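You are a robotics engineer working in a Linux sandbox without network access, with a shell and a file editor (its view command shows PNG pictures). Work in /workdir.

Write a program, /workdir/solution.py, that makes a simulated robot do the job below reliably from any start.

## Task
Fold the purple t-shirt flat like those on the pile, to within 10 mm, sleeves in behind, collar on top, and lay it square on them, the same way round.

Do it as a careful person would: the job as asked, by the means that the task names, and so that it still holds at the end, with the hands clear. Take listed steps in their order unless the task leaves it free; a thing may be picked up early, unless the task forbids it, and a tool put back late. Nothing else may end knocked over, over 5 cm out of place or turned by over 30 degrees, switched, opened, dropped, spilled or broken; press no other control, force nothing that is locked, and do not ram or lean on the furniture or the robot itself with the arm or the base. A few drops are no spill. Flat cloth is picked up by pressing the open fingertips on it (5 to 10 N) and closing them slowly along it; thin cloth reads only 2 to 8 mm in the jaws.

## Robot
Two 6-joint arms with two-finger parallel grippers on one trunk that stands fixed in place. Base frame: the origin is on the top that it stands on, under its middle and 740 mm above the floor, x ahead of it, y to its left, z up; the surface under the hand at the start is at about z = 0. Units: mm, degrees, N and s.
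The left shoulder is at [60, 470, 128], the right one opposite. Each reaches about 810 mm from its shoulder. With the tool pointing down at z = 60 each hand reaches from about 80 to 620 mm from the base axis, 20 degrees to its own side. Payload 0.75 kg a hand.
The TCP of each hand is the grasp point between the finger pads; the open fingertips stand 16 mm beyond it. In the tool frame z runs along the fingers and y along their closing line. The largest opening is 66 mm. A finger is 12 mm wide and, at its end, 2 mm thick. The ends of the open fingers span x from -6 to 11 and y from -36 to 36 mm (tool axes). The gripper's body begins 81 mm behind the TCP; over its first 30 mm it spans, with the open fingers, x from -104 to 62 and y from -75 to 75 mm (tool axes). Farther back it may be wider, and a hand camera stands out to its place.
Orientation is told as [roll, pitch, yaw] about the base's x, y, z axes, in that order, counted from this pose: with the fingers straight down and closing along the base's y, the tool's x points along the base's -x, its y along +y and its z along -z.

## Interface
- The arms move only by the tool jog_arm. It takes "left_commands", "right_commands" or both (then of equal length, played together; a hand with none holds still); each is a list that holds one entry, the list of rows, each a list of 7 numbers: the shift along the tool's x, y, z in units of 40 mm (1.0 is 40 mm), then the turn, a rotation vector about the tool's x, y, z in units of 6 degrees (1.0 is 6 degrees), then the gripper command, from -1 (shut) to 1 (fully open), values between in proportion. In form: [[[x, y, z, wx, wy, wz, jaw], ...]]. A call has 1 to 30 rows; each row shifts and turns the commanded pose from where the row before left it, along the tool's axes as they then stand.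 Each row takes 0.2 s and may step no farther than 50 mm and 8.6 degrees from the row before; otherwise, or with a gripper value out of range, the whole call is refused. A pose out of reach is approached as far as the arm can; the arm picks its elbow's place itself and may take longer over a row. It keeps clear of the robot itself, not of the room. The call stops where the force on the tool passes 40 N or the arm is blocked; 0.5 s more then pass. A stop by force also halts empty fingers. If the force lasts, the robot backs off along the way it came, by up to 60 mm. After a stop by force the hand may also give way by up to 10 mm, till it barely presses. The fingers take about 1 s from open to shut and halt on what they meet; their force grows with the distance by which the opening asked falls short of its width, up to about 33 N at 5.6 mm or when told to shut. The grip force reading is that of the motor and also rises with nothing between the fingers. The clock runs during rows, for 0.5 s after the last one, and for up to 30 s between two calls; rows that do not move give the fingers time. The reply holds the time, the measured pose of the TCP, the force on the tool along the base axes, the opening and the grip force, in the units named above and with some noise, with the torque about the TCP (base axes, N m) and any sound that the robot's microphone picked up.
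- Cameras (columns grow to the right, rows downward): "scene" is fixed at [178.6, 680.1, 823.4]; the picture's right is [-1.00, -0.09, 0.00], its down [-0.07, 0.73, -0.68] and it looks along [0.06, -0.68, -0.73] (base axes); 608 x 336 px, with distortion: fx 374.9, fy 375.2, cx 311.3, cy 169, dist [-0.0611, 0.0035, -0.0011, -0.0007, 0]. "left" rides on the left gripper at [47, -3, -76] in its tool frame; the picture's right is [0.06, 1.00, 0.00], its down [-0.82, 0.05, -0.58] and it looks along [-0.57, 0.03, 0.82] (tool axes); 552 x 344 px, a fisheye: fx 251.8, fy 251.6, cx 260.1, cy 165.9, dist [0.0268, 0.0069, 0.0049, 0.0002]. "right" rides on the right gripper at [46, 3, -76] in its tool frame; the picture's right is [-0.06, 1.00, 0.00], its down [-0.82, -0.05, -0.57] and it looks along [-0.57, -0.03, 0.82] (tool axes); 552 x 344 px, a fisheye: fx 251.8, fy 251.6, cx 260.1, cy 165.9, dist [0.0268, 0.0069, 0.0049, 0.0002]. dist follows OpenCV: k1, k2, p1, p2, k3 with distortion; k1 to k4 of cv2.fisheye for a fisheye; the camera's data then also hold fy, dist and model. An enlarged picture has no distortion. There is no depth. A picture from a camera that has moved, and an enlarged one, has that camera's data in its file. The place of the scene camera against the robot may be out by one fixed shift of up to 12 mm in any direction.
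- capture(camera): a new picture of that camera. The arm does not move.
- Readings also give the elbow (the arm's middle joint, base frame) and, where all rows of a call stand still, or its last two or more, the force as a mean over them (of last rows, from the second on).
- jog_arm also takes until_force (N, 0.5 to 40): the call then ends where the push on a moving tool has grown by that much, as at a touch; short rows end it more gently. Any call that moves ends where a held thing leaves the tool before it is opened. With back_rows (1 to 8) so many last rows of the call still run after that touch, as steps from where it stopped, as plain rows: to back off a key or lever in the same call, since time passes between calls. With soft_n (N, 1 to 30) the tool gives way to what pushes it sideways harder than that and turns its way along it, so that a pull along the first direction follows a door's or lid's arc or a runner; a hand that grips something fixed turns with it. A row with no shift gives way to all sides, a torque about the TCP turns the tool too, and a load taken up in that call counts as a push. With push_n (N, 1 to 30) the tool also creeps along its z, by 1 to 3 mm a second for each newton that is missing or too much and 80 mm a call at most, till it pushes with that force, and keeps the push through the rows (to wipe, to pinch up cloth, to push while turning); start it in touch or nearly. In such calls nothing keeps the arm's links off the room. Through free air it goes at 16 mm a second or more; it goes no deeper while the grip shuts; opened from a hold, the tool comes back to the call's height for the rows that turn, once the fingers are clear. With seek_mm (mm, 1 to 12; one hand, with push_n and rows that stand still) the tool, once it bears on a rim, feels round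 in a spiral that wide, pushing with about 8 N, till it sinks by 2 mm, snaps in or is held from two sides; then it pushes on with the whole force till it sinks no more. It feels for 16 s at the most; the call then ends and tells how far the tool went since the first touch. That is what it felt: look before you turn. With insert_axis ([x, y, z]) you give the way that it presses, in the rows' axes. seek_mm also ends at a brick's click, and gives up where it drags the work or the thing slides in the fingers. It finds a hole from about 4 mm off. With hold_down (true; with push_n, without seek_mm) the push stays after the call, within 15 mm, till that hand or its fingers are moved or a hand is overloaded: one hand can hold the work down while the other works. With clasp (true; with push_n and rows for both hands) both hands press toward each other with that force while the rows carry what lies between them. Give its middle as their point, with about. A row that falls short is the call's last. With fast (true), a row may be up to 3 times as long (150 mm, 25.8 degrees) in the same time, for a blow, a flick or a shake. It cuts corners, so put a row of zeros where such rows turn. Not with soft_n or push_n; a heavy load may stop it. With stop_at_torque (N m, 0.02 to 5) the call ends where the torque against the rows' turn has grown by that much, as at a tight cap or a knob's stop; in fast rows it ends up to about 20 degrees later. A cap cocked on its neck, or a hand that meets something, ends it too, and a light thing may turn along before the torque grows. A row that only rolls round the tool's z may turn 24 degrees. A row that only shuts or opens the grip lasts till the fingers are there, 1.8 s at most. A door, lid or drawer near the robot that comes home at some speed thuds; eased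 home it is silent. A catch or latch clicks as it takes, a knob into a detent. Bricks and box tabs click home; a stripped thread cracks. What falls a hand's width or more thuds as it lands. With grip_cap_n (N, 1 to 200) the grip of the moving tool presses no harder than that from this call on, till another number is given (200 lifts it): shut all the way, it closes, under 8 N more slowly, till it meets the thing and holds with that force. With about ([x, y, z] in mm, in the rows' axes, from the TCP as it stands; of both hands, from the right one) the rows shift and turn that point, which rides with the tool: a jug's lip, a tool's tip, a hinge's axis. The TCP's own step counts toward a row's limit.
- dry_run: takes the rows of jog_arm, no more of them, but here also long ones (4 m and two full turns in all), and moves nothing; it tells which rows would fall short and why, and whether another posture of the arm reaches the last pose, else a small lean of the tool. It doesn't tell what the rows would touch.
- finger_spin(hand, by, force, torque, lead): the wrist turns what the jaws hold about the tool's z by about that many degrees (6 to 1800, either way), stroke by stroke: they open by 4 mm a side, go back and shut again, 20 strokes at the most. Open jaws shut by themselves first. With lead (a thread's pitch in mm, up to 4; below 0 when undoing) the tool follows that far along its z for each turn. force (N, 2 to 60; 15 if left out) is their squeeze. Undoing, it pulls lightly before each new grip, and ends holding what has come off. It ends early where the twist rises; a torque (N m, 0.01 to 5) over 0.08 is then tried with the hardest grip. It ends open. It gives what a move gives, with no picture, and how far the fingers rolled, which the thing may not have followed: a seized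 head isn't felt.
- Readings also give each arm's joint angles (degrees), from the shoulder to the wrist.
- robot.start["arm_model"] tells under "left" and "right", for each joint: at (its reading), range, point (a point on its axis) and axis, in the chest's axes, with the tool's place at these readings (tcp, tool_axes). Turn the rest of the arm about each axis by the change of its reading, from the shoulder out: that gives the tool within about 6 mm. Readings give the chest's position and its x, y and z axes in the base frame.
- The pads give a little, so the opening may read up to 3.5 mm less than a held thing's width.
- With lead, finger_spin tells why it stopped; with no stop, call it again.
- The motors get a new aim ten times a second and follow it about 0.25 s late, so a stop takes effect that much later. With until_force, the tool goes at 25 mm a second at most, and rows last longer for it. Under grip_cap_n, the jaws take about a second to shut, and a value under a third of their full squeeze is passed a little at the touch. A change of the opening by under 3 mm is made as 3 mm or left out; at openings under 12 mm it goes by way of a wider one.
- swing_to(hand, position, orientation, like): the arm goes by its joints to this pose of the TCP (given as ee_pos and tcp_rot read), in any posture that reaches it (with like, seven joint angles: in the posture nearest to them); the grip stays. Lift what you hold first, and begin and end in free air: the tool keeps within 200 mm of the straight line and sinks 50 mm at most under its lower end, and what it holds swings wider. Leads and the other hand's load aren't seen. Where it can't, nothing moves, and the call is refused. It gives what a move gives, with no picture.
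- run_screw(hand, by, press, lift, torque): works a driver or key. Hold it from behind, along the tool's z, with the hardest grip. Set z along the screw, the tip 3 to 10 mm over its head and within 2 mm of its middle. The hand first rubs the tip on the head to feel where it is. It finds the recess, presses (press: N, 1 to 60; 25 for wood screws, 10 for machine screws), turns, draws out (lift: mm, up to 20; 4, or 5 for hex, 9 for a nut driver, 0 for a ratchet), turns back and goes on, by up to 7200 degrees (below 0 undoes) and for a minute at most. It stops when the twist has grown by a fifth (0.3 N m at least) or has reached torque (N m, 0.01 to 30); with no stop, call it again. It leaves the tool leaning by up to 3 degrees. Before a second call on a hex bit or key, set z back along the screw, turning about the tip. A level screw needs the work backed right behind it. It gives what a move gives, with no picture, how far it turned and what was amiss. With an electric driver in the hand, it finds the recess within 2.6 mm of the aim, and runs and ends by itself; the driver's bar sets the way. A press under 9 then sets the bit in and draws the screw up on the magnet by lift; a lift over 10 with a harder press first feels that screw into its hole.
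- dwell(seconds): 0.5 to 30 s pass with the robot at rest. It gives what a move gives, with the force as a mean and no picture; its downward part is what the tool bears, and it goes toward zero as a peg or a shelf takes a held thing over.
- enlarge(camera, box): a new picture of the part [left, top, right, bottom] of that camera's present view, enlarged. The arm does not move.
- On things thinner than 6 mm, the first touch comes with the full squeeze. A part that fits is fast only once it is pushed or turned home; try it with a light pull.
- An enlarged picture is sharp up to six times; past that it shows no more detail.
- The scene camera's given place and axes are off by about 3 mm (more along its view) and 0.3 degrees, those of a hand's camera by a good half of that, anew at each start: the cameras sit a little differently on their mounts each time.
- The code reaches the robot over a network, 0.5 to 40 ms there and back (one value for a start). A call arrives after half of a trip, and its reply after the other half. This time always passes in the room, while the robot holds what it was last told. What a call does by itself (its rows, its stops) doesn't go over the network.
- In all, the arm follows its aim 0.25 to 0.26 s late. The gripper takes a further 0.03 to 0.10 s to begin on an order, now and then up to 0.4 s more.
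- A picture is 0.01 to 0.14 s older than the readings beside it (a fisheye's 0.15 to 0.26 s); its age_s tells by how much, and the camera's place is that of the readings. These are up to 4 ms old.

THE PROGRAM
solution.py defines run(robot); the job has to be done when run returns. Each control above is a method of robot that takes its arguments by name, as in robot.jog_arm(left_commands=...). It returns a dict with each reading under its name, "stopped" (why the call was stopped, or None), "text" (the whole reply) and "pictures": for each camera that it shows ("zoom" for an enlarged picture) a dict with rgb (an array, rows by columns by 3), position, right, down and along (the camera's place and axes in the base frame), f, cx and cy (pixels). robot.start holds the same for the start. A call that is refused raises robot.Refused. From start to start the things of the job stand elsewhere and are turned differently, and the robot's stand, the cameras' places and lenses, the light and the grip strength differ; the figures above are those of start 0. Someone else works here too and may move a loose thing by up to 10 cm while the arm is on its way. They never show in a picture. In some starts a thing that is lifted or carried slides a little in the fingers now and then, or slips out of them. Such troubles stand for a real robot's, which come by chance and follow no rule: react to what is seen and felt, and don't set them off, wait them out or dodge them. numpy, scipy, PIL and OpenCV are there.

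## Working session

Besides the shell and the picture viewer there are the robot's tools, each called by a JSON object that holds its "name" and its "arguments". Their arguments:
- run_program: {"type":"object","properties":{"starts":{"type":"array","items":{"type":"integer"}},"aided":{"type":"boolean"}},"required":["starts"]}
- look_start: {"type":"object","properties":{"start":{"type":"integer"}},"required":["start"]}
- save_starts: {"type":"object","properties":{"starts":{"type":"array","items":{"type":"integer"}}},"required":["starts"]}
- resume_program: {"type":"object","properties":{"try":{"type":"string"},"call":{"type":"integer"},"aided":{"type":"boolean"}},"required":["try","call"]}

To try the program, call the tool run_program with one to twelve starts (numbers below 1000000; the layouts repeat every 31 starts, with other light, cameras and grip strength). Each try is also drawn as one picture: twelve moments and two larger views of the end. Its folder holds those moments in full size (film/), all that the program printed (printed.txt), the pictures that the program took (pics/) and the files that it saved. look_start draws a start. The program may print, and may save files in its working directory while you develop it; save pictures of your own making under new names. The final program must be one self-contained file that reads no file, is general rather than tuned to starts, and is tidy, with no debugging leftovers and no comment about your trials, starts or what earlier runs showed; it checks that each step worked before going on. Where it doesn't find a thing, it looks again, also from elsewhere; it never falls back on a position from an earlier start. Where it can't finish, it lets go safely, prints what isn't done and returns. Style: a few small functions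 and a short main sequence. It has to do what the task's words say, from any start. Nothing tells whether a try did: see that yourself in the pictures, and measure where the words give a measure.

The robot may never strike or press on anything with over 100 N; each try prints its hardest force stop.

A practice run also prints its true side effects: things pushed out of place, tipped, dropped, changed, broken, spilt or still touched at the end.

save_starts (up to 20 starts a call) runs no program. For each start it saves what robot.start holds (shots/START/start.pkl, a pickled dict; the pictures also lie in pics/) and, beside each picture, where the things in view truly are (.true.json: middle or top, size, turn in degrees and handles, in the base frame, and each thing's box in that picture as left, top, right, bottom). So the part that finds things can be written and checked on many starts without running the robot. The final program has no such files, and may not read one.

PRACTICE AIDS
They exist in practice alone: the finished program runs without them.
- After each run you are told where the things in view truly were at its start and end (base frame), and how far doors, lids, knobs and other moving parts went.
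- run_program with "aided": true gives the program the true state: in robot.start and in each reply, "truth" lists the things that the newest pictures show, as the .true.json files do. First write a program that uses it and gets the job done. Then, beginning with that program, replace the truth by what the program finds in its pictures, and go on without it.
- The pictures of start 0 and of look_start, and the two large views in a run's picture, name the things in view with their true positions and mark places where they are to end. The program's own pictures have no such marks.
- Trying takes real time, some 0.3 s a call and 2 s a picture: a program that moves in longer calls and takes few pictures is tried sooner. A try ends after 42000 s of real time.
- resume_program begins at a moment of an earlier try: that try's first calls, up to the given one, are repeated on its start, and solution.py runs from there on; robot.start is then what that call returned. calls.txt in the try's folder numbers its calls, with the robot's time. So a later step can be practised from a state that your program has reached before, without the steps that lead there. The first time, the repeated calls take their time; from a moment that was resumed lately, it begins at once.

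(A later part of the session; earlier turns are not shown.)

```bash
cd /workdir && NOL=1 GAM=0.65 python dev/charts.py 008 1.05 3 90,600,-110,480 '16:07|08|10|11|12' '15:11'; grep -E '^(carry|stretch|shirt|strip|package|== )' runs/008_start16/log.txt | sed 's/array//g; s/  */ /g; s/np.float64//g' | cut -c1-300 | tail -28; ls runs/008_start16/pics | grep scene
```

```text
carry 28 {'left': (([329., 192.]), 157, ([345., 559., 25., 0.]), ([-46., 18., 110., 0., 52., 67.]), ([ 17., 1., 128., 0., 52., 131.]))}
== chart 06_pull after call 91 {'top_z': 49.0, 'own_corners': [[370.0, 146.0, 17.0], [311.0, 353.0, 2.0], [293.0, 595.0, 14.0], [406.0, 221.0, 4.0]], 'lies_open': 0.38, 'neck': [301.0, 379.0, 16.0]}
shirt 2 Frame(origin=([665.6, 440.8]), angle=(199.6485329254528)) area 51344 neck 0.83 sh 1.00 0.75 hem 0.00 sides 0.00 0.00 all 0.20 False
carry 69 {'left': (([311., 587.]), 49, ([200., 365., 340., -10.]), ([ 25., 1., 134., 0., 44., 66.]), ([-37., -29., 92., 0., 117., 14.])), 'right': (([384., 154.]), 191, ([200., -75., 340., -10.]), ([ 56., 58., 47., 32., 42., -50.]), ([ 69., 14., 46., 3., 112., -21.]))}
stretch 479.46344520775807 471.85658565724293
stretch 510 505.40481271446134
== chart 07_rope after call 103 {'top_z': 30.0, 'own_corners': [[453.0, -114.0, 14.0], [284.0, 127.0, 13.0], [443.0, 372.0, 11.0], [177.0, 57.0, 8.0]], 'lies_open': 0.63, 'neck': [289.0, 293.0, 2.0]}
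shirt 2 Frame(origin=([575.1, -26.5]), angle=(132.29891115829432)) area 89508 neck 0.90 sh 1.00 0.83 hem 0.02 sides 0.97 0.00 all 0.49 True
carry 54 {'left': (([443., 334.]), 132, ([200., 290., 425., 48.]), ([-18., 18., 109., -0., 52., -60.]), ([ -48., -22., 70., -5., 115., -141.])), 'right': (([229., 138.]), 132, ([200., 0., 425., 48.]), ([ 80., 56., 43., -14., 65., 42.]), ([ 71., 9., 46., 5., 85., -17.]))}
stretch 296 284.2970979180794
== chart 08_shoulders after call 115 {'top_z': 38.0, 'own_corners': [[169.0, 19.0, 2.0], [175.0, 305.0, 4.0], [432.0, 338.0, 13.0], [457.0, -40.0, 1.0]], 'lies_open': 0.73, 'neck': [389.0, 92.0, 6.0]}
shirt 2 Frame(origin=([155.7, 145.6]), angle=(353.233985800982)) area 108760 neck 0.00 sh 0.00 0.00 hem 0.94 sides 1.00 0.94 all 0.53 False
carry 110 {'left': (([431., -79.]), 248, ([455., 121., 12., 0.]), ([-58., 60., 36., 1., 61., -25.]), ([-41., 40., 67., 0., 73., -20.])), 'right': (([173., -0.]), 533, ([185., 105., 9., 0.]), ([79., 33., 84., -0., 63., -5.]), ([77., 49., 53., 2., 71., -7.]))}
== chart 09_failed after call 122 {'top_z': 38.0, 'own_corners': [[169.0, 19.0, 2.0], [175.0, 305.0, 4.0], [432.0, 338.0, 13.0], [457.0, -40.0, 1.0]], 'lies_open': 0.73, 'neck': [389.0, 92.0, 6.0]}
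shirt 2 Frame(origin=([156. , 146.6]), angle=(-6.549236624815062)) area 107664 neck 0.00 sh 0.00 0.00 hem 0.91 sides 0.97 0.89 all 0.50 False
carry 2 {'left': (([476., 300.]), 458, ([452., 99., 12., 0.]), ([-20., 26., 96., -0., 58., -28.]), ([-43., 43., 61., -0., 75., -52.]))}
== chart 10_cuff after call 130 {'top_z': 44.0, 'own_corners': [[168.0, 20.0, 2.0], [174.0, 223.0, 6.0], [398.0, 76.0, 20.0], [458.0, -38.0, 1.0]], 'lies_open': 0.56, 'neck': [395.0, 103.0, 5.0]}
shirt 2 Frame(origin=([328.5, 212.7]), angle=(261.38434784739025)) area 83040 neck 0.00 sh 0.00 0.00 hem 0.96 sides 0.03 0.94 all 0.32 False
carry 2 {'left': (([206., 215.]), 533, ([194., 178., 9., 0.]), ([-63., 3., 133., 0., 44., 34.]), ([-65., 6., 124., 0., 50., 31.]))}
== chart 11_corner after call 139 {'top_z': 43.0, 'own_corners': [[169.0, 19.0, 2.0], [177.0, 186.0, 7.0], [398.0, 76.0, 20.0], [458.0, -38.0, 1.0]], 'lies_open': 0.54, 'neck': [394.0, 103.0, 5.0]}
shirt 2 Frame(origin=([ 256.4, -195. ]), angle=(65.39832437179078)) area 79308 neck 0.47 sh 1.00 0.00 hem 0.00 sides 0.00 0.03 all 0.23 False
strip Frame(origin=([335.1, 80.9]), angle=(348.733985800982)) [259.4 366.3] -180.28709659305858
carry 7 {'left': (([194., 109.]), 529, ([515., 45., 18., 0.]), ([-72., 16., 113., 0., 51., 29.]), ([-43., 55., 38., -0., 75., 58.]))}
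== chart 12_half after call 147 {'top_z': 70.0, 'own_corners': [[410.0, 11.0, 15.0], [442.0, 72.0, 29.0], [404.0, 87.0, 14.0], [476.0, -31.0, 1.0]], 'lies_open': 0.27, 'neck': [396.0, 112.0, 6.0]}
shirt 2 Frame(origin=([757.9, 94.3]), angle=(199.4738369871535)) area 37828 neck 0.23 sh 0.00 1.00 hem 0.00 sides 0.00 0.00 all 0.21 False
package Frame(origin=([431.1, 74.7]), angle=(355.233985800982)) [268.9 174.4]
carry 32 {'left': (([380., 79.]), 535, ([ 114., -211., 72., -156.]), ([-53., 35., 81., 0., 64., 42.]), ([-87., 50., 44., 8., 54., 161.]))}
== chart 13_end after call 157 {'top_z': 110.0, 'own_corners': [[262.0, -131.0, 64.0], [320.0, -242.0, 27.0], [296.0, -51.0, 15.0], [270.0, -89.0, 62.0]], 'lies_open': 0.26, 'neck': [157.0, -231.0, 92.0]}
000_scene.json
000_scene.png
122_scene.json
122_scene.png
136_scene.json
136_scene.png
```

View /tmp/a.png

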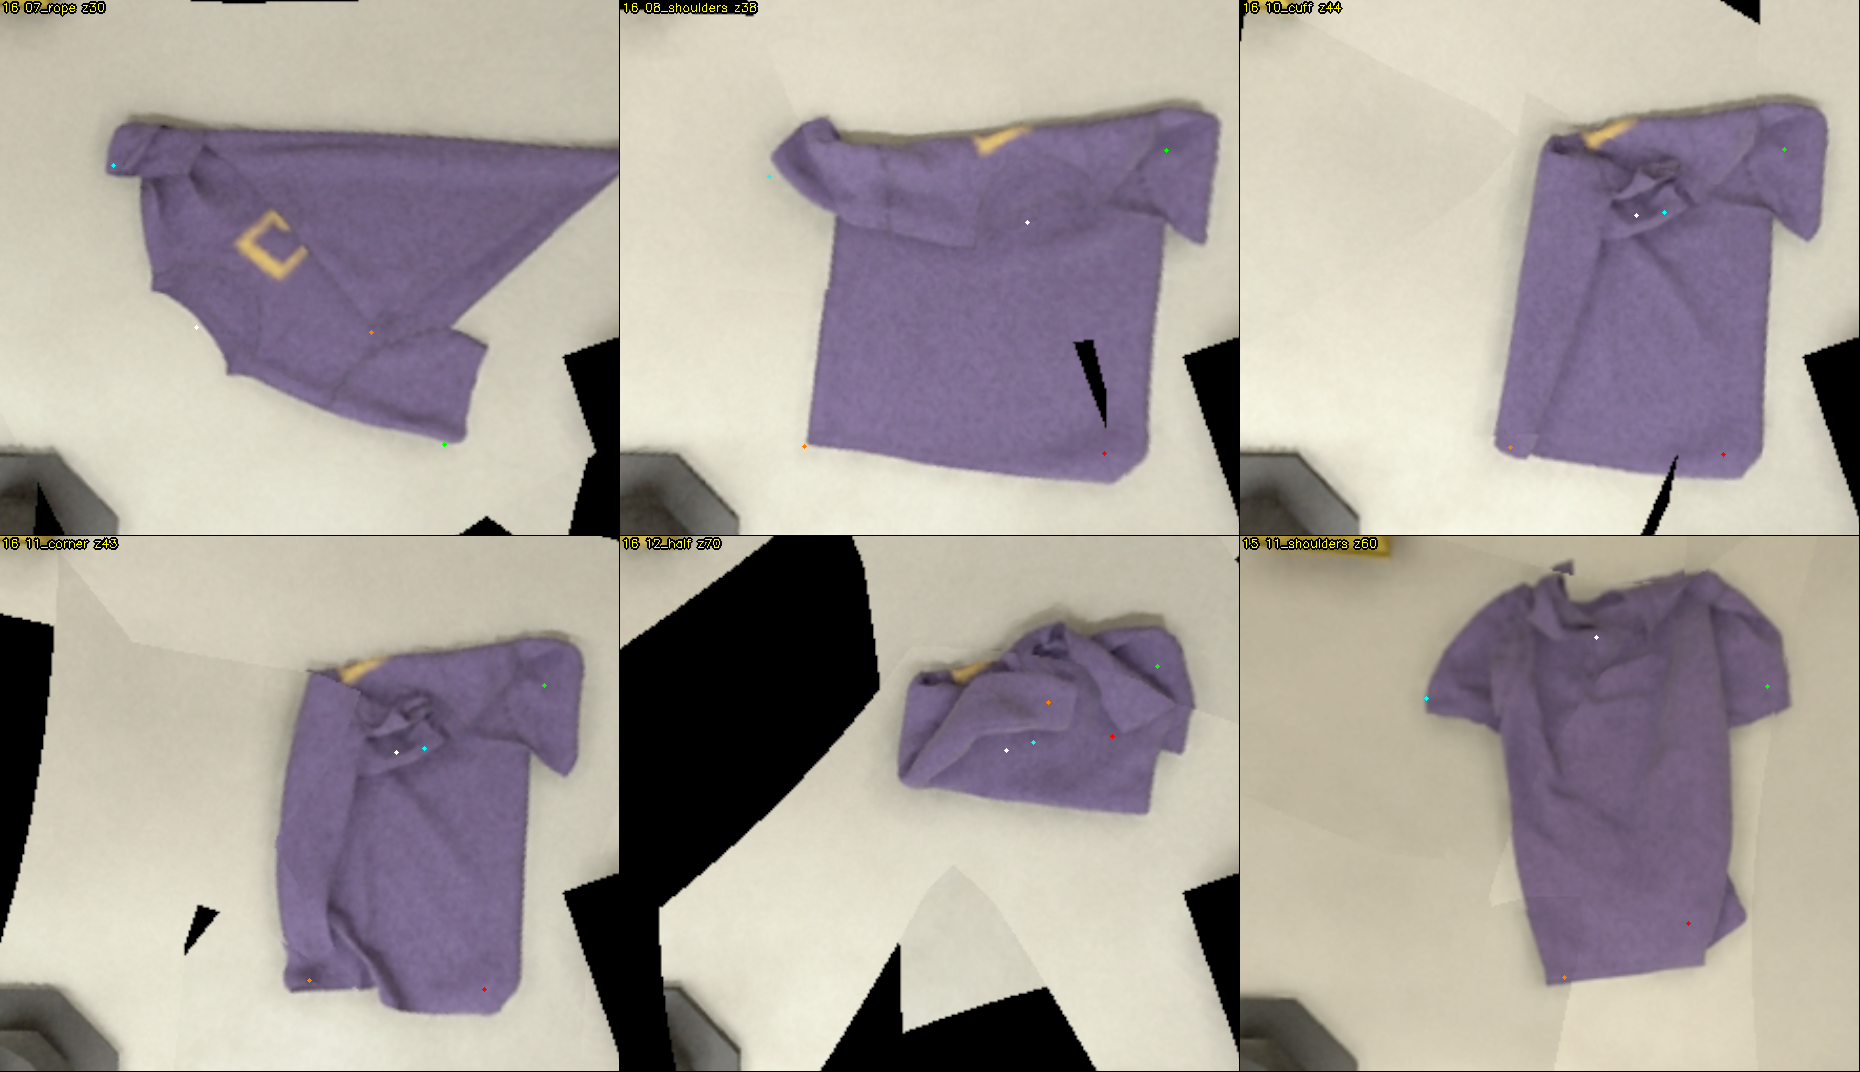

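```bash
cd /workdir; ls; wc -l src/*.py dev/*.py; cat src/core.py
```

```text
dev
pics
runs
shots
solution.py
src
start0
  448 src/core.py
   51 src/dbg.py
  135 src/hands.py
  276 src/job1.py
   19 src/x1.py
   46 dev/cal2.py
   18 dev/cal3.py
   39 dev/calib0.py
   42 dev/calib1.py
   39 dev/charts.py
   17 dev/e1.py
   91 dev/e2.py
  148 dev/lib.py
    9 dev/m1.py
   10 dev/maps.py
   22 dev/mock.py
   18 dev/offl.py
   14 dev/sheet.py
   47 dev/sim.py
   17 dev/t1.py
   11 dev/t2.py
 1517 total
"""Unfolds a crumpled t-shirt, folds it like those on the pile and lays it on them."""
from dataclasses import dataclass

import cv2
import numpy as np
from scipy import ndimage
from scipy.optimize import least_squares
from scipy.spatial import cKDTree
from scipy.spatial.transform import Rotation

HANDS = ("left", "right")
SHOULDER = {"left": np.array([60.0, 470, 128]), "right": np.array([60.0, -470, 128])}
JOINT_LOW = np.array([-165, -98, 30, -100, 14, -165])
JOINT_HIGH = np.array([165, 65, 170, 100, 120, 165])
HAND_RIM = np.array([[x, s * y, -97] for x, y in ((-104, 0), (-104, 45), (0, 75), (62, 45), (62, 0))
                     for s in (-1, 1)], float)
FAR_LIMIT = 590
OPEN = 66
CELL = 2.0


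class Trouble(Exception):
    """A step did not work."""


# ---------------------------------------------------------------- geometry

def rot(axes, *angles):
    """Turns about moving axes in degrees, as matrices; the angles may be arrays."""
    result = np.eye(3)
    for axis, angle in zip(axes, angles):
        cross = np.cross(np.eye(3), np.eye(3)["XYZ".index(axis)])
        angle = np.radians(angle)[..., None, None]
        result = result @ (np.eye(3) + np.sin(angle) * cross + (1 - np.cos(angle)) * (cross @ cross))
    return result


def norm(v):
    return np.linalg.norm(v, axis=-1)


def bearing(v):
    return np.degrees(np.arctan2(v[..., 1], v[..., 0]))


def toward(angle):
    return np.stack([np.cos(np.radians(angle)), np.sin(np.radians(angle))], -1)


def wrap(angle, period=360):
    return (angle + period / 2) % period - period / 2


def at_height(xy, z):
    return np.concatenate([xy, np.broadcast_to(z, np.shape(xy)[:-1])[..., None]], -1)


def grid(*axes):
    return np.stack(np.meshgrid(*axes, indexing="ij"), -1).reshape(-1, len(axes)).astype(float)


@dataclass
class Frame:
    """A garment's place on the table: u runs across it to the right, v along it toward the collar."""
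    origin: np.ndarray
    angle: float

    def world(self, uv):
        return self.origin + np.asarray(uv) @ toward(np.array([self.angle - 90, self.angle]))

    def local(self, xy):
        return (xy - self.origin) @ toward(np.array([self.angle - 90, self.angle])).T


def forward(hand, joints):
    """Fingertip position and tool axes at these joint angles."""
    q = np.moveaxis(joints, -1, 0)
    upper, fore = rot("ZY", q[0], q[1]), rot("ZY", q[0], q[1] + q[2] - 90)
    axes = fore @ rot("XYX", *q[3:]) @ rot("Y", 90)
    return SHOULDER[hand] + upper @ [60, 0, 300] + 300 * fore[..., 0] + 216 * axes[..., 2], axes


def inverse(hand, tip, axes):
    """Joint angles for a fingertip pose; a stretched arm where it is out of reach."""
    wrist = tip - 216 * axes[..., 2] - SHOULDER[hand]
    span = norm(wrist)
    rise = np.degrees(np.arcsin(wrist[..., 2] / span))
    upper, fore = (np.degrees(np.arccos(np.clip((a * a + span ** 2 - b * b) / (2 * a * span), -1, 1)))
                   for a, b in ((305.94, 300), (300, 305.94)))
    rest = np.swapaxes(rot("ZY", bearing(wrist), fore - rise), -1, -2) @ axes @ rot("Y", -90)
    arm = np.stack([bearing(wrist), 78.69 - rise - upper, 11.31 + upper + fore], -1)
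    return np.concatenate([arm, Rotation.from_matrix(rest).as_euler("XYX", degrees=True)], -1)


def hand_axes(heading, tilt):
    """Tool axes with the jaws closing across `heading`, the fingers tilted along the vectors `tilt`."""
    swing = Rotation.from_rotvec(at_height(tilt[..., ::-1] * [1, -1], 0), degrees=True).as_matrix()
    return swing @ rot("Z", heading) @ np.diag([-1.0, 1, -1])


# ---------------------------------------------------------------- arms

class Arms:
    """Moves both arms along joint paths, allowing for the offsets of their joint readings."""

    def __init__(self, robot):
        self.robot, self.reply = robot, robot.start
        self.offset = {hand: np.zeros(6) for hand in HANDS}
        self.command = {hand: self.read(hand) for hand in HANDS}
        self.opening = {hand: OPEN for hand in HANDS}
        self.queue = []
        self.pile, self.pile_size, self.pile_top = None, None, 0.0

    def read(self, hand):
        axes = rot("ZYX", *self.reply[hand + "_tcp_rot"][::-1]) @ np.diag([-1.0, 1, -1])
        return inverse(hand, self.reply[hand + "_ee_pos"] + 16 * axes[:, 2], axes)

    def tip(self, hand):
        return forward(hand, self.read(hand) + self.offset[hand])[0]

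    def aim(self, hand):
        """Joint angles at the end of all that is planned."""
        return (self.queue[-1][0] if self.queue else self.command)[hand] + self.offset[hand]

    def holds(self, hand):
        return self.reply[hand + "_finger_gap"] > 0.8

    def over_pile(self, points, margin):
        return (abs(self.pile.local(points[..., :2])) < self.pile_size / 2 + margin).all(-1)

    def strain(self, hand, tip, axes, partner=None, room=0):
        """Joint angles for candidate poses, and how far each breaks a joint limit or a clearance."""
        joints = inverse(hand, tip, axes)
        wrist = tip - 216 * axes[:, :, 2]
        cost = abs(joints - np.clip(joints, JOINT_LOW, JOINT_HIGH)).sum(1)
        cost += np.maximum(0, norm(wrist - SHOULDER[hand]) - 598)
        rim = np.asarray(tip)[..., None, :] + HAND_RIM @ np.swapaxes(axes, 1, 2)
        floor = 15 + (self.pile_top * self.over_pile(rim, 15) if self.pile else 0)
        gaps = [rim[..., 2] - floor, FAR_LIMIT - rim[..., 0]]
        elbow = SHOULDER[hand] + rot("ZY", joints[:, 0], joints[:, 1]) @ [60, 0, 300]
        for part, size in ((rim, 55), (np.linspace(wrist, elbow, 4, axis=1), 100)):
            gaps.append(np.hypot(part[..., 0] + 0.31 * np.maximum(0, part[..., 2] - 100), part[..., 1]) - size - room)
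        if partner is not None:
            for part, size in ((rim, 20), (wrist[:, None], 65)):
                gaps.append((part - (tip + partner) / 2) @ (tip - partner) / norm(tip - partner) - size)
        return joints, cost + sum(np.maximum(0, -gap.min(1)) for gap in gaps)

    def plan(self, paths=None, opening=None, step=48.0, rows=1):
        """Queues rows along joint paths {hand: [joints, ...]}, while the jaws go evenly to `opening`."""
        joints, jaws = self.queue[-1] if self.queue else (self.command, self.opening)
        count = max(map(len, paths.values())) if paths else 1
        fine, cost = {}, np.full(count * 12, 1e-6)
        for hand in HANDS:
            path = [np.clip(q, JOINT_LOW, JOINT_HIGH) - self.offset[hand] for q in (paths or {}).get(hand, [])]
            path = np.array([joints[hand], *path])
            fine[hand] = ndimage.map_coordinates(
                path, grid(np.linspace(0, len(path) - 1, len(cost) + 1), range(6)).T, order=1,
                mode="nearest").reshape(-1, 6)
            tips, axes = forward(hand, fine[hand])
            turns = Rotation.from_matrix(np.swapaxes(axes[:-1], 1, 2) @ axes[1:]).magnitude()
            cost = np.max([cost, norm(np.diff(tips - 16 * axes[..., 2], axis=0)) / step, np.degrees(turns) / 8.2], 0)
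        total = np.concatenate([[0], np.cumsum(cost)])
        rows = max(rows, int(np.ceil(total[-1])))
        for part in np.arange(1, rows + 1) / rows:
            self.queue.append((
                {h: np.array([np.interp(part * total[-1], total, q) for q in fine[h].T]) for h in HANDS},
                {h: jaws[h] + part * ((opening or {}).get(h, jaws[h]) - jaws[h]) for h in HANDS}))

    def rows(self, hand, states):
        tips, axes = forward(hand, np.array([self.command[hand]] + [joints[hand] for joints, _ in states]))
        shift = np.einsum("nij,ni->nj", axes[:-1], np.diff(tips - 16 * axes[..., 2], axis=0))
        turn = Rotation.from_matrix(np.swapaxes(axes[:-1], 1, 2) @ axes[1:]).as_rotvec(degrees=True)
        jaws = np.clip([2 * opening[hand] / OPEN - 1 for _, opening in states], -1, 1)
        return np.column_stack([shift / 40, turn / 6, jaws]).tolist()

    def play(self):
        """Runs the queued rows; raises Trouble where the robot ends them early."""
        queue, self.queue = self.queue, []
        for first in range(0, len(queue), 30):
            states = queue[first:first + 30]
            moving = [h for h in HANDS if any(norm(q[h] - self.command[h]) > 1e-6 or jaws[h] != self.opening[h]
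                                              for q, jaws in states)] or HANDS
            self.reply = self.robot.jog_arm(**{hand + "_commands": [self.rows(hand, states)] for hand in moving})
            self.command, self.opening = states[-1]
            if self.reply["stopped"] or "out of reach" in self.reply["text"]:
                self.command = {h: self.read(h) if h in moving else self.command[h] for h in HANDS}
                raise Trouble(self.reply["stopped"] or "a pose was out of reach")

    def resting(self, hand):
        side = np.sign(SHOULDER[hand][1])
        return np.array([10 * side, -25, 100, 0, 100, 0])


# ---------------------------------------------------------------- cameras

@dataclass
class Picture:
    hand: str
    joints: np.ndarray
    rgb: np.ndarray


class Eyes:
    """The two hand cameras: choosing views, calibrating the joint offsets, mapping the table."""

    def __init__(self, arms):
        self.arms, self.lens, self.mount = arms, {}, {}
        self.random = np.random.default_rng(0)
        for hand in HANDS:
            self.lens[hand] = lens = arms.robot.start["pictures"][hand]
            tip, axes = forward(hand, arms.read(hand))
            self.mount[hand] = (axes.T @ (lens["position"] - tip),
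                                axes.T @ np.column_stack([lens["right"], lens["down"], lens["along"]]))

    def camera(self, hand, joints):
        tip, axes = forward(hand, joints)
        return tip + axes @ self.mount[hand][0], axes @ self.mount[hand][1]

    def project(self, hand, joints, points, margin=0):
        """Pixels of points, and how well each is seen from above (0 where the fingers hide it)."""
        lens, (place, axes) = self.lens[hand], self.camera(hand, joints)
        sight = points - place[..., None, :]
        local = sight @ axes
        off_axis = norm(local[..., :2]) + 1e-9
        angle = np.arctan2(off_axis, local[..., 2])
        radius = angle * np.polyval([*lens["dist"][::-1], 1], angle ** 2)
        shift = local[..., :2] * (radius / off_axis)[..., None] * [lens["f"], lens["fy"]]
        pixels = shift + [lens["cx"], lens["cy"]]
        across, down = abs(shift[..., 0]), shift[..., 1]
        clear = ((down < 0.28 * np.clip(across - 90, 0, 130) - 66 - margin)
                 | (across < 0.24 * np.maximum(0, down + 35) + 68 - margin))
        clear &= (norm(shift) < 255 - margin) & (abs(pixels[..., 1] - 171.5) < 169 - margin)
        return pixels, clear * (-sight[..., 2] / norm(sight)).clip(0) ** 2 / norm(sight)

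    def views(self, hand, target, heights, count=3000):
        """Random safe joint angles at which the hand's camera looks toward `target`."""
        draw = lambda low, high: self.random.uniform(low, high, count)
        place, turn = self.mount[hand]
        spread = 0.45 * heights[1] + max(0, norm(target[:2] - SHOULDER[hand][:2]) - 500)
        camera = target + at_height(toward(draw(0, 360)) * draw(0, spread)[:, None], draw(*heights))
        sight = target - camera
        axes = rot("ZYZ", bearing(sight), np.degrees(np.arccos(sight[:, 2] / norm(sight))), draw(-180, 180))
        axes = axes @ rot("XY", draw(-32, 30), draw(-25, 25)) @ turn.T
        tips = camera - axes @ place
        joints, cost = self.arms.strain(hand, tips, axes, room=55)
        return joints[(cost == 0) & (tips[:, 2] > self.arms.pile_top + 110) & (joints[:, 2] > 38) & (joints[:, 2] < 135)]

    def take(self, hand, views):
        """Pictures from these views, with the other arm out of the way."""
        pictures = []
        for joints in sorted(views, key=lambda q: q[5] * np.sign(views[0][5] - self.arms.aim(hand)[5])):
            self.arms.plan({h: [joints if h == hand else self.arms.resting(h)] for h in HANDS}, {hand: OPEN})
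            self.arms.plan(rows=2)
            try:
                self.arms.play()
            except (Trouble, self.arms.robot.Refused) as trouble:
                print("A view was left out:", trouble)
                continue
            rgb = self.arms.robot.capture(camera=hand)["pictures"][hand]["rgb"]
            pictures.append(Picture(hand, self.arms.read(hand), rgb))
        return pictures

    def cover(self, hand, points, heights, most=4):
        """Pictures that together show `points` from as nearly above as the arm allows."""
        views = self.views(hand, points.mean(0), heights)
        quality = self.project(hand, views, points, margin=6)[1]
        quality = np.sqrt(quality / quality.max())
        quality[quality < 0.5 * quality.max(0)] = 0
        chosen, have = [], np.zeros(len(points))
        while len(chosen) < most and (not chosen or (have[quality.max(0) > 0] == 0).any()):
            travel = abs(views - (chosen[-1] if chosen else self.arms.aim(hand))).max(1)
            best = np.argmax(np.maximum(quality - have, 0).sum(1) * (1 - travel / 1500))
            chosen.append(views[best])
            have = np.maximum(have, quality[best])
        return self.take(hand, chosen)

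    def chart(self, pictures, low, high, height):
        """The pictures laid on the level plane at `height`, without what the pile hides there."""
        shape = ((np.asarray(high) - low) / CELL).astype(int)
        points = at_height(low + CELL * grid(range(shape[0]), range(shape[1])), height)
        rgb, best = np.zeros((*shape, 3), np.uint8), np.zeros(shape)
        for picture in pictures:
            joints = picture.joints + self.arms.offset[picture.hand]
            pixels, quality = self.project(picture.hand, joints, points)
            if self.arms.pile and height < self.arms.pile_top / 2:
                camera = self.camera(picture.hand, joints)[0]
                for part in np.linspace(0, self.arms.pile_top / camera[2], 4):
                    quality[self.arms.over_pile(points + part * (camera - points), 9)] = 0
            better = quality.reshape(shape) > best
            laid = cv2.remap(picture.rgb, pixels.reshape(*shape, 2).astype(np.float32), None, cv2.INTER_LINEAR)
            rgb[better], best[better] = laid[better], quality.reshape(shape)[better]
        return Chart(np.asarray(low), rgb, best > 0)

    def sight_print(self, hand, mark):
        """Joint angles and pixels of the print's marks, from a variety of wrist postures."""
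        views = self.views(hand, mark, (260, 540), 12000)
        ring = mark + at_height(85 * toward(np.arange(0, 360, 45)), 0)
        pixels, quality = self.project(hand, views, ring, margin=12)
        good = quality.min(1) > 0.45 * quality.min(1).max()
        views, traits = views[good], np.column_stack([views[good], pixels[good].mean(1) / 3])
        chosen = [0]
        while len(chosen) < 10:
            chosen.append(np.argmax(cKDTree(traits[chosen]).query(traits)[0]))
        found = [(picture.joints, self.chart([picture], mark[:2] - 200, mark[:2] + 200, mark[2]).marks())
                 for picture in self.take(hand, views[chosen])]
        return [(joints, self.project(hand, joints + self.arms.offset[hand], at_height(marks, mark[2]))[0])
                for joints, marks in found if marks is not None]

    def calibrate(self, mark):
        """Fits joint offsets and camera mounts to views of the print near `mark`; gives its height."""
        sightings = {hand: self.sight_print(hand, mark) for hand in HANDS}
        if min(map(len, sightings.values())) < 5:
            raise Trouble("the print on the pile was not seen often enough")
        spread = np.tile([1.2, 0.5, 0.5, 4, 4, 4, 0.2, 0.2, 0.2, 1, 1, 1], 2)
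        mounts = dict(self.mount)

        def misfit(x):
            errors = []
            for hand, values in zip(HANDS, (x[9:] * spread).reshape(2, 12)):
                self.arms.offset[hand] = values[:6]
                self.mount[hand] = mounts[hand][0] + values[9:], mounts[hand][1] @ rot("XYZ", *values[6:9])
                joints, pixels = map(np.array, zip(*sightings[hand]))
                errors += [self.project(hand, joints + values[:6], x[:9].reshape(3, 3))[0] - pixels]
            return np.append(np.concatenate(errors) / 0.6, x[9:])

        rough = least_squares(misfit, np.append(np.tile(mark, 3), np.zeros(24)))
        fit = least_squares(misfit, rough.x, loss="soft_l1")
        if np.percentile(abs(misfit(fit.x)[:-24]), 85) > 3.5:
            self.arms.offset, self.mount = {hand: np.zeros(6) for hand in HANDS}, mounts
            raise Trouble("the views of the pile do not agree")
        print("CAL", list(map(len, sightings.values())), np.percentile(abs(fit.fun[:-24]), 85).round(2), fit.x[:9], self.arms.offset)  # DBG
        return fit.x[:9].reshape(3, 3).mean(0)


@dataclass
class Chart:
    """A top view of the table; rows run along x, columns along y."""
    corner: np.ndarray
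    rgb: np.ndarray
    seen: np.ndarray

    def __post_init__(self):
        red, green, blue = np.moveaxis(cv2.GaussianBlur(self.rgb.astype(np.float32), (0, 0), 0.7), -1, 0)
        total = red + green + blue + 20
        self.green = green
        self.purple = self.seen & (blue - green > 0.04 * total) & (red - green > 0.02 * total)
        self.cloth = ndimage.binary_fill_holes(self.purple)
        self.yellow = self.seen & self.cloth & (green - blue > 0.07 * total)
        self.xy = self.corner + CELL * np.stack(np.indices(self.seen.shape), -1)

    def at(self, layer, points):
        cells = np.moveaxis(points - self.corner, -1, 0) / CELL
        return ndimage.map_coordinates(layer.astype(np.float32), cells, order=0)

    def note(self):
        """Middle of the largest yellow print on purple cloth, or None."""
        spot = self.yellow & largest(ndimage.binary_dilation(self.yellow, iterations=4))
        return self.xy[spot].mean(0) if spot.sum() > 80 else None

    def marks(self):
        """The note's middle and a point in the left and the right half of the lettering, or None."""
        note = self.note()
        if note is None:
            return None
        top = ndimage.binary_fill_holes(ndimage.binary_closing(self.purple, iterations=6))
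        top = ndimage.binary_erosion(top, iterations=2) & (norm(self.xy - note) < 125)
        ink = top * np.maximum(0, self.green / np.median(self.green[top]) - 1.4)
        yellow = ndimage.binary_propagation(self.yellow & (ink > 0), mask=ink > 0.1)
        white = largest(ndimage.binary_dilation((ink > 0.3) & ~yellow, iterations=2))
        if min(yellow.sum(), white.sum()) < 80 or not self.seen[ndimage.binary_dilation(yellow | white)].all():
            return None
        note, middle = (np.average(self.xy[part], 0, ink[part]) for part in (yellow, white))
        variance, axes = np.linalg.eigh(np.cov(self.xy[white].T, aweights=ink[white]))
        half = axes[:, 1] * np.sqrt(variance[1]) * np.sign(np.linalg.det([axes[:, 1], note - middle]))
        return np.array([note, middle - half, middle + half]) if variance[0] < 64 and 33 < norm(half) < 48 else None


def largest(mask):
    labels, _ = ndimage.label(mask)
    return labels == 1 + np.argmax(np.bincount(labels.ravel(), minlength=2)[1:])


# ---------------------------------------------------------------- the shirt

HALF_PATTERN = np.array([[157, 0], [157, 255], [195, 240], [247, 322], [157, 380], [62, 418], [53, 435], [22, 425]], float)
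PATTERN = np.concatenate([HALF_PATTERN, HALF_PATTERN[::-1] * [-1, 1]])


def trace(polygon, spacing):
    """Evenly spaced points round a counter-clockwise polygon, and the bearings of its outward normals."""
    closed = np.vstack([polygon, polygon[:1]])
    along = np.concatenate([[0], np.cumsum(norm(np.diff(closed, axis=0)))])
    points = np.column_stack([np.interp(np.arange(0, along[-1], spacing), along, c) for c in closed.T])
    return points, bearing(np.roll(points, -1, 0) - np.roll(points, 1, 0)) - 90


OUTLINE, OUTLINE_NORMALS = trace(PATTERN, 6)
NECK = OUTLINE[:, 1] > 412
SHOULDERS = (OUTLINE[:, 1] > 385) & ~NECK
HEM = OUTLINE[:, 1] < 1
SIDES = (OUTLINE[:, 1] < 220) & ~HEM


class Shirt:
    """The shirt as one chart shows it: its edge, and the place where its pattern fits that best."""

    def __init__(self, chart):
        self.chart, self.mask = chart, largest(ndimage.binary_opening(chart.cloth))
        if self.mask.sum() * CELL ** 2 < 8000:
            raise Trouble("the shirt is not in view")
        self.points = chart.xy[self.mask]
        contour = cv2.findContours(self.mask.astype(np.uint8), cv2.RETR_EXTERNAL, cv2.CHAIN_APPROX_NONE)[0][0]
        edge = ndimage.gaussian_filter1d(chart.corner + CELL * contour[:, 0, ::-1], 1.2, axis=0, mode="wrap")
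        self.edge, self.normals = trace(edge, 4)
        self.tree = cKDTree(self.edge)
        self.frame, self.fits = max((self.refine(frame) for frame in self.guesses()),
                                    key=lambda found: (found[1] * (1 + NECK)).sum())

    def guesses(self):
        peaks = []
        for angle in range(0, 360, 3):
            own, seen = np.nonzero(abs(wrap(OUTLINE_NORMALS[:, None] + angle - 90 - self.normals)) < 20)
            origins = self.edge[seen] - Frame(np.zeros(2), angle).world(OUTLINE)[own]
            votes, *bins = np.histogram2d(*origins.T, [np.arange(-900, 1300, 8)] * 2, weights=1.0 + NECK[own])
            votes = cv2.GaussianBlur(votes, (3, 3), 0.8)
            cell = np.unravel_index(votes.argmax(), votes.shape)
            peaks.append((votes.max(), Frame(bins[0][list(cell)] + 4.0, angle)))
        return [frame for _, frame in sorted(peaks, key=lambda peak: -peak[0])[:12]]

    def refine(self, frame):
        for reach in (14, 12, 10, 8, 8, 8):
            points = frame.world(OUTLINE)
            distance, near = self.tree.query(points)
            fits = (distance < reach) & (abs(wrap(OUTLINE_NORMALS + frame.angle - 90 - self.normals[near])) < 40)
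            normal, arm = toward(self.normals[near][fits]), (points - frame.origin)[fits] / 300
            slope = np.column_stack([normal, arm[:, 0] * normal[:, 1] - arm[:, 1] * normal[:, 0]])
            error = ((self.edge[near] - points)[fits] * normal).sum(1)
            step = np.linalg.solve(slope.T @ slope + 0.2 * np.eye(3), slope.T @ error)
            frame = Frame(frame.origin + step[:2], frame.angle + np.degrees(step[2] / 300))
        return frame, fits

    def fit(self, part, side=0):
        """The share of that part of the pattern (on that side) which lies on the edge."""
        return self.fits[part & (OUTLINE[:, 0] * side >= 0)].mean()

    def face_up(self):
        chest = abs(self.frame.local(self.chart.xy[self.chart.yellow & self.mask]) - [0, 318]) < 45
        return chest.all(1).sum() > 100
```

```bash
cd /workdir; cat src/hands.py; cat src/dbg.py; cat src/build.sh
```

```text
# ---------------------------------------------------------------- handling cloth

@dataclass
class Move:
    """One hand pinches at `grip`, closing along the bearing `line`, and follows `path`.

    The rows of the path are x, y, z and the turn about the upright. With `anchored`, one finger
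    stays at `grip` and the other comes to it from along `line`.
    """
    grip: np.ndarray
    line: float
    path: np.ndarray
    opening: float = 50
    anchored: bool = False
    slack: float = 0.3
    lean: tuple = (0, 0)
    level: float = 0


def spaced(path, counts):
    """The path without its first point, each leg cut into that many steps."""
    return np.concatenate([np.linspace(a, b, n + 1)[1:] for a, b, n in zip(path, path[1:], counts)])


class Hands:
    """Pinches cloth, carries it and lets it go."""
    PINCHES = grid(range(-60, 61, 6), range(-42, 49, 3), (-8, 0, 8))
    CARRIES = grid((-60, -25, 0, 25, 60), range(-104, 105, 8), range(-104, 105, 8))

    def __init__(self, arms):
        self.arms, self.heading, self.trails = arms, {}, {}

    def pinch_pose(self, hand, move, heading, partner):
        """The best heading near `heading` and its tool axes for this pinch, and what they cost."""
        turn, tilt, cant = self.PINCHES.T
        axes = hand_axes(heading + turn, tilt[:, None] * toward(heading + turn) + cant[:, None] * toward(heading + turn + 90))
        cost = abs(turn) / move.slack + 0.7 * abs(tilt) + 3 * abs(cant)
        for height in (-7, 35):
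            joints, strain = self.arms.strain(hand, at_height(move.grip, move.level + height), axes, partner)
            cost += 20 * strain + np.maximum(0, 45 - joints[:, 2]) + 0.03 * abs(joints[:, 5])
        best = cost.argmin()
        return heading + turn[best], axes[best], cost[best]

    def trail(self, hand, joints, heading, path, lean=(0, 0), partners=None):
        """Joint angles along a path, as upright (or at last as leaning) as the arm allows, and their cost."""
        turn, tilt = self.CARRIES[:, 0], self.CARRIES[:, 1:]
        trail, total = [joints], 0
        for index, point in enumerate(path):
            axes = hand_axes(heading + point[3] + turn, tilt)
            options, strain = self.arms.strain(hand, point[:3], axes, None if partners is None else partners[index, :3])
            cost = norm(tilt - np.multiply(lean, (index + 1) / len(path))) + 2 * abs(turn) + 20 * strain
            cost += np.maximum(0, 45 - options[:, 2])
            best = np.argmin(cost + 0.004 * ((options - trail[-1]) ** 2).sum(1))
            total += cost[best] / len(path) + 20 * strain[best] + 0.0004 * ((options[best] - trail[-1]) ** 2).sum()
            trail.append(options[best])
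        return trail[1:], total

    def prepare(self, moves):
        """For each hand: the joint angles of the pinch and of the path, and the heading; and the cost of all."""
        paths = {h: np.vstack([[*m.grip, m.level, 0], m.path]) for h, m in moves.items()}
        legs = np.max([norm(np.diff(path, axis=0) * [1, 1, 1, 2]) for path in paths.values()], 0)
        paths = {h: spaced(path, np.ceil(legs / 70).astype(int)) for h, path in paths.items()}
        plans, total = {}, 0
        for hand, move in moves.items():
            other = next((h for h in moves if h != hand), None)
            options = []
            for side in (-90, 90):
                heading, axes, cost = self.pinch_pose(hand, move, move.line + side, other and at_height(moves[other].grip, move.level))
                start = move.grip + move.anchored * move.opening / 2 * toward(heading - side)
                pinch = [inverse(hand, at_height(xy, move.level + z), axes)
                         for xy, z in ((start, 35), (start, -5), (move.grip, -7), (move.grip, -6))]
                trail, more = self.trail(hand, pinch[-1], move.line + side, paths[hand], move.lean, paths.get(other))
                options.append((cost + more, pinch, trail, move.line + side + move.path[-1][3]))
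            cost, *plans[hand] = min(options, key=lambda option: option[0])
            total += cost
        return plans, total

    def carry(self, *choices):
        """Makes the cheapest of these sets of moves {hand: Move}; gives the one that it made."""
        (plans, cost), moves = min(((self.prepare(moves), moves) for moves in choices), key=lambda option: option[0][1])
        arms = self.arms
        print("carry", round(cost), {h: (m.grip.round(), round(m.line), np.round(m.path[-1]), plans[h][0][1].round(), plans[h][1][-1].round()) for h, m in moves.items()})  # DBG
        if cost > 900:
            raise Trouble("the cloth is out of reach")
        for hand in sorted(HANDS, key=lambda h: -norm(arms.aim(h) - arms.resting(h))):
            if hand in moves:
                above = self.above(hand, plans[hand][0][0], 110)
                arms.plan({hand: [above]}, {hand: moves[hand].opening})
            else:
                arms.plan({hand: [arms.resting(hand)]})
        arms.plan({h: plans[h][0][:1] for h in moves}, step=40)
        arms.play()
        lag = {h: arms.command[h] - arms.read(h) for h in moves}
        for stage, opening, rows in ((1, None, 2), (2, dict.fromkeys(moves, 0), 6), (3, None, 2)):
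            arms.plan({h: [plans[h][0][stage] + lag[h]] for h in moves}, opening, rows=rows)
        arms.play()
        self.check(moves)
        self.heading = {h: plans[h][2] for h in moves}
        arms.plan({h: plans[h][1] for h in moves})
        arms.play()
        self.check(moves)
        return moves

    def above(self, hand, joints, rise):
        tip, axes = forward(hand, joints)
        return self.trail(hand, joints, bearing(axes[:, 1]) - 90, [np.append(tip + [0, 0, rise], 0)])[0][0]

    def check(self, hands):
        if not all(self.arms.holds(hand) for hand in hands):
            raise Trouble("the cloth is not in the jaws")

    def follow(self, paths, step=48):
        """Carries what is held on along these paths {hand: rows of x, y, z, turn}."""
        for hand in paths:
            other = next((paths[h] for h in paths if h != hand), None)
            self.trails[hand] = self.trail(hand, self.arms.aim(hand), self.heading[hand], paths[hand], partners=other)[0]
        self.arms.plan({h: self.trails[h] for h in paths}, step=step)
        self.arms.play()
        self.check(paths)

    def settle(self, hands):
        """Takes out the lag of the joints."""
        self.arms.plan({h: [self.arms.aim(h) + self.arms.command[h] - self.arms.read(h)] for h in hands}, rows=2)

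    def release(self, hands, stroke=(0, 0), opening=40):
        """Opens the jaws, strokes the cloth flat by that much and rises."""
        arms, poses = self.arms, {h: forward(h, self.arms.aim(h)) for h in hands}
        for shift, rows in (([0, 0, 0.5], 4), ([*stroke, 1.5], 1)):
            arms.plan({h: [inverse(h, tip + shift + [0, 0, opening / 2 * abs(axes[2, 1])], axes)] for h, (tip, axes) in poses.items()},
                      dict.fromkeys(hands, opening), step=20, rows=rows)
        for rise in (50, 80):
            arms.plan({h: [self.above(h, arms.aim(h), rise)] for h in hands})
        arms.play()

# ================================================================ development only
import sys as _sys, os as _os, time as _time, pickle as _pickle, traceback as _tb
np.set_printoptions(precision=1, suppress=True, linewidth=200)
class Spy:
    def __init__(s, robot):
        s.robot, s.start, s.Refused = robot, robot.start, robot.Refused
        s.n, s.t, s.truth, s.charts, s.arms = 0, robot.start['time'], robot.start.get('truth'), 0, None
    def thing(s, name):
        c = [t for t in s.truth or [] if name in t['name']]
        return max(c, key=lambda t: t['centre'][2]) if c else None
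    def __getattr__(s, name):
        def call(**k):
            t = _time.time(); r = getattr(s.robot, name)(**k); s.n += 1
            if r.get('truth'):
                new = {x['name'] for x in r['truth']}
                s.truth = r['truth'] + [x for x in s.truth or [] if x['name'] not in new]
            if name == 'jog_arm':
                who = '<'.join(f.name for f in _tb.extract_stack()[-3:-7:-1] if f.name not in ('run', 'job'))
                msg = f"#{s.n} {who} t={r['time']:.1f} dt={r['time']-s.t:.1f} real={_time.time()-t:.0f}"
                for h in HANDS:
                    if h + '_commands' in k:
                        msg += f" | {h[0]} p={np.round(r[h+'_ee_pos']).astype(int).tolist()} F={np.round(r[h+'_wrist_force']).astype(int).tolist()} gap={r[h+'_finger_gap']}"
                extra = [l for l in r['text'].split('\n') if not l.startswith(('left_', 'right_', 'time', 'chest', 'stops so far', 'left joints', 'right joints'))]
                print(msg, *extra, flush=True); s.t = r['time']
            return r
        return call
SPY = None
def show(chart, name, marks=(), lines=()):
    SPY.charts += 1
    name = f'{SPY.charts:02d}_{name}'
    sh = SPY.thing('choir')
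    _pickle.dump(dict(corner=chart.corner, rgb=chart.rgb, seen=chart.seen, truth=sh, pile=SPY.thing('folded'), call=SPY.n,
                      marks=[np.array(m) for m in marks], lines=[np.array(l) for l in lines]), open(f'c{name}.pkl', 'wb'))
    print(f'== chart {name} after call {SPY.n}', {k: np.round(v, 2).tolist() for k, v in (sh or {}).items() if k in ('own_corners', 'neck', 'lies_open', 'top_z')}, flush=True)
def start_no(): return int(_os.getcwd().split('start')[-1].split('_')[0])
def run(robot):
    global SPY
    out = _sys.stdout; _sys.stdout = open('log.txt', 'w', buffering=1); SPY = Spy(robot); print(_time.ctime())
    try: job(SPY)
    except Exception: _tb.print_exc(file=_sys.stdout)
    print('END', _time.ctime()); _sys.stdout = out
def save(j):
    d = {k: v for k, v in j.__dict__.items() if k not in ('arms', 'eyes', 'hands')}
    a = {k: v for k, v in j.arms.__dict__.items() if k not in ('robot', 'reply')}
    conv = lambda x: {k: (('F', v.origin, v.angle) if isinstance(v, Frame) else v) for k, v in x.items()}
    _pickle.dump((conv(d), conv(a), j.eyes.mount), open(f's{SPY.n}.state', 'wb'))
def restore(j, path):
    d, a, j.eyes.mount = _pickle.load(open(path, 'rb'))
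    conv = lambda x: {k: (Frame(*v[1:]) if isinstance(v, tuple) and v[0] == 'F' else v) for k, v in x.items()}
    j.__dict__.update(conv(d)); j.arms.__dict__.update(conv(a))
#!/bin/bash
cd /workdir/src; cat core.py "$@" dbg.py > /workdir/solution.py
```

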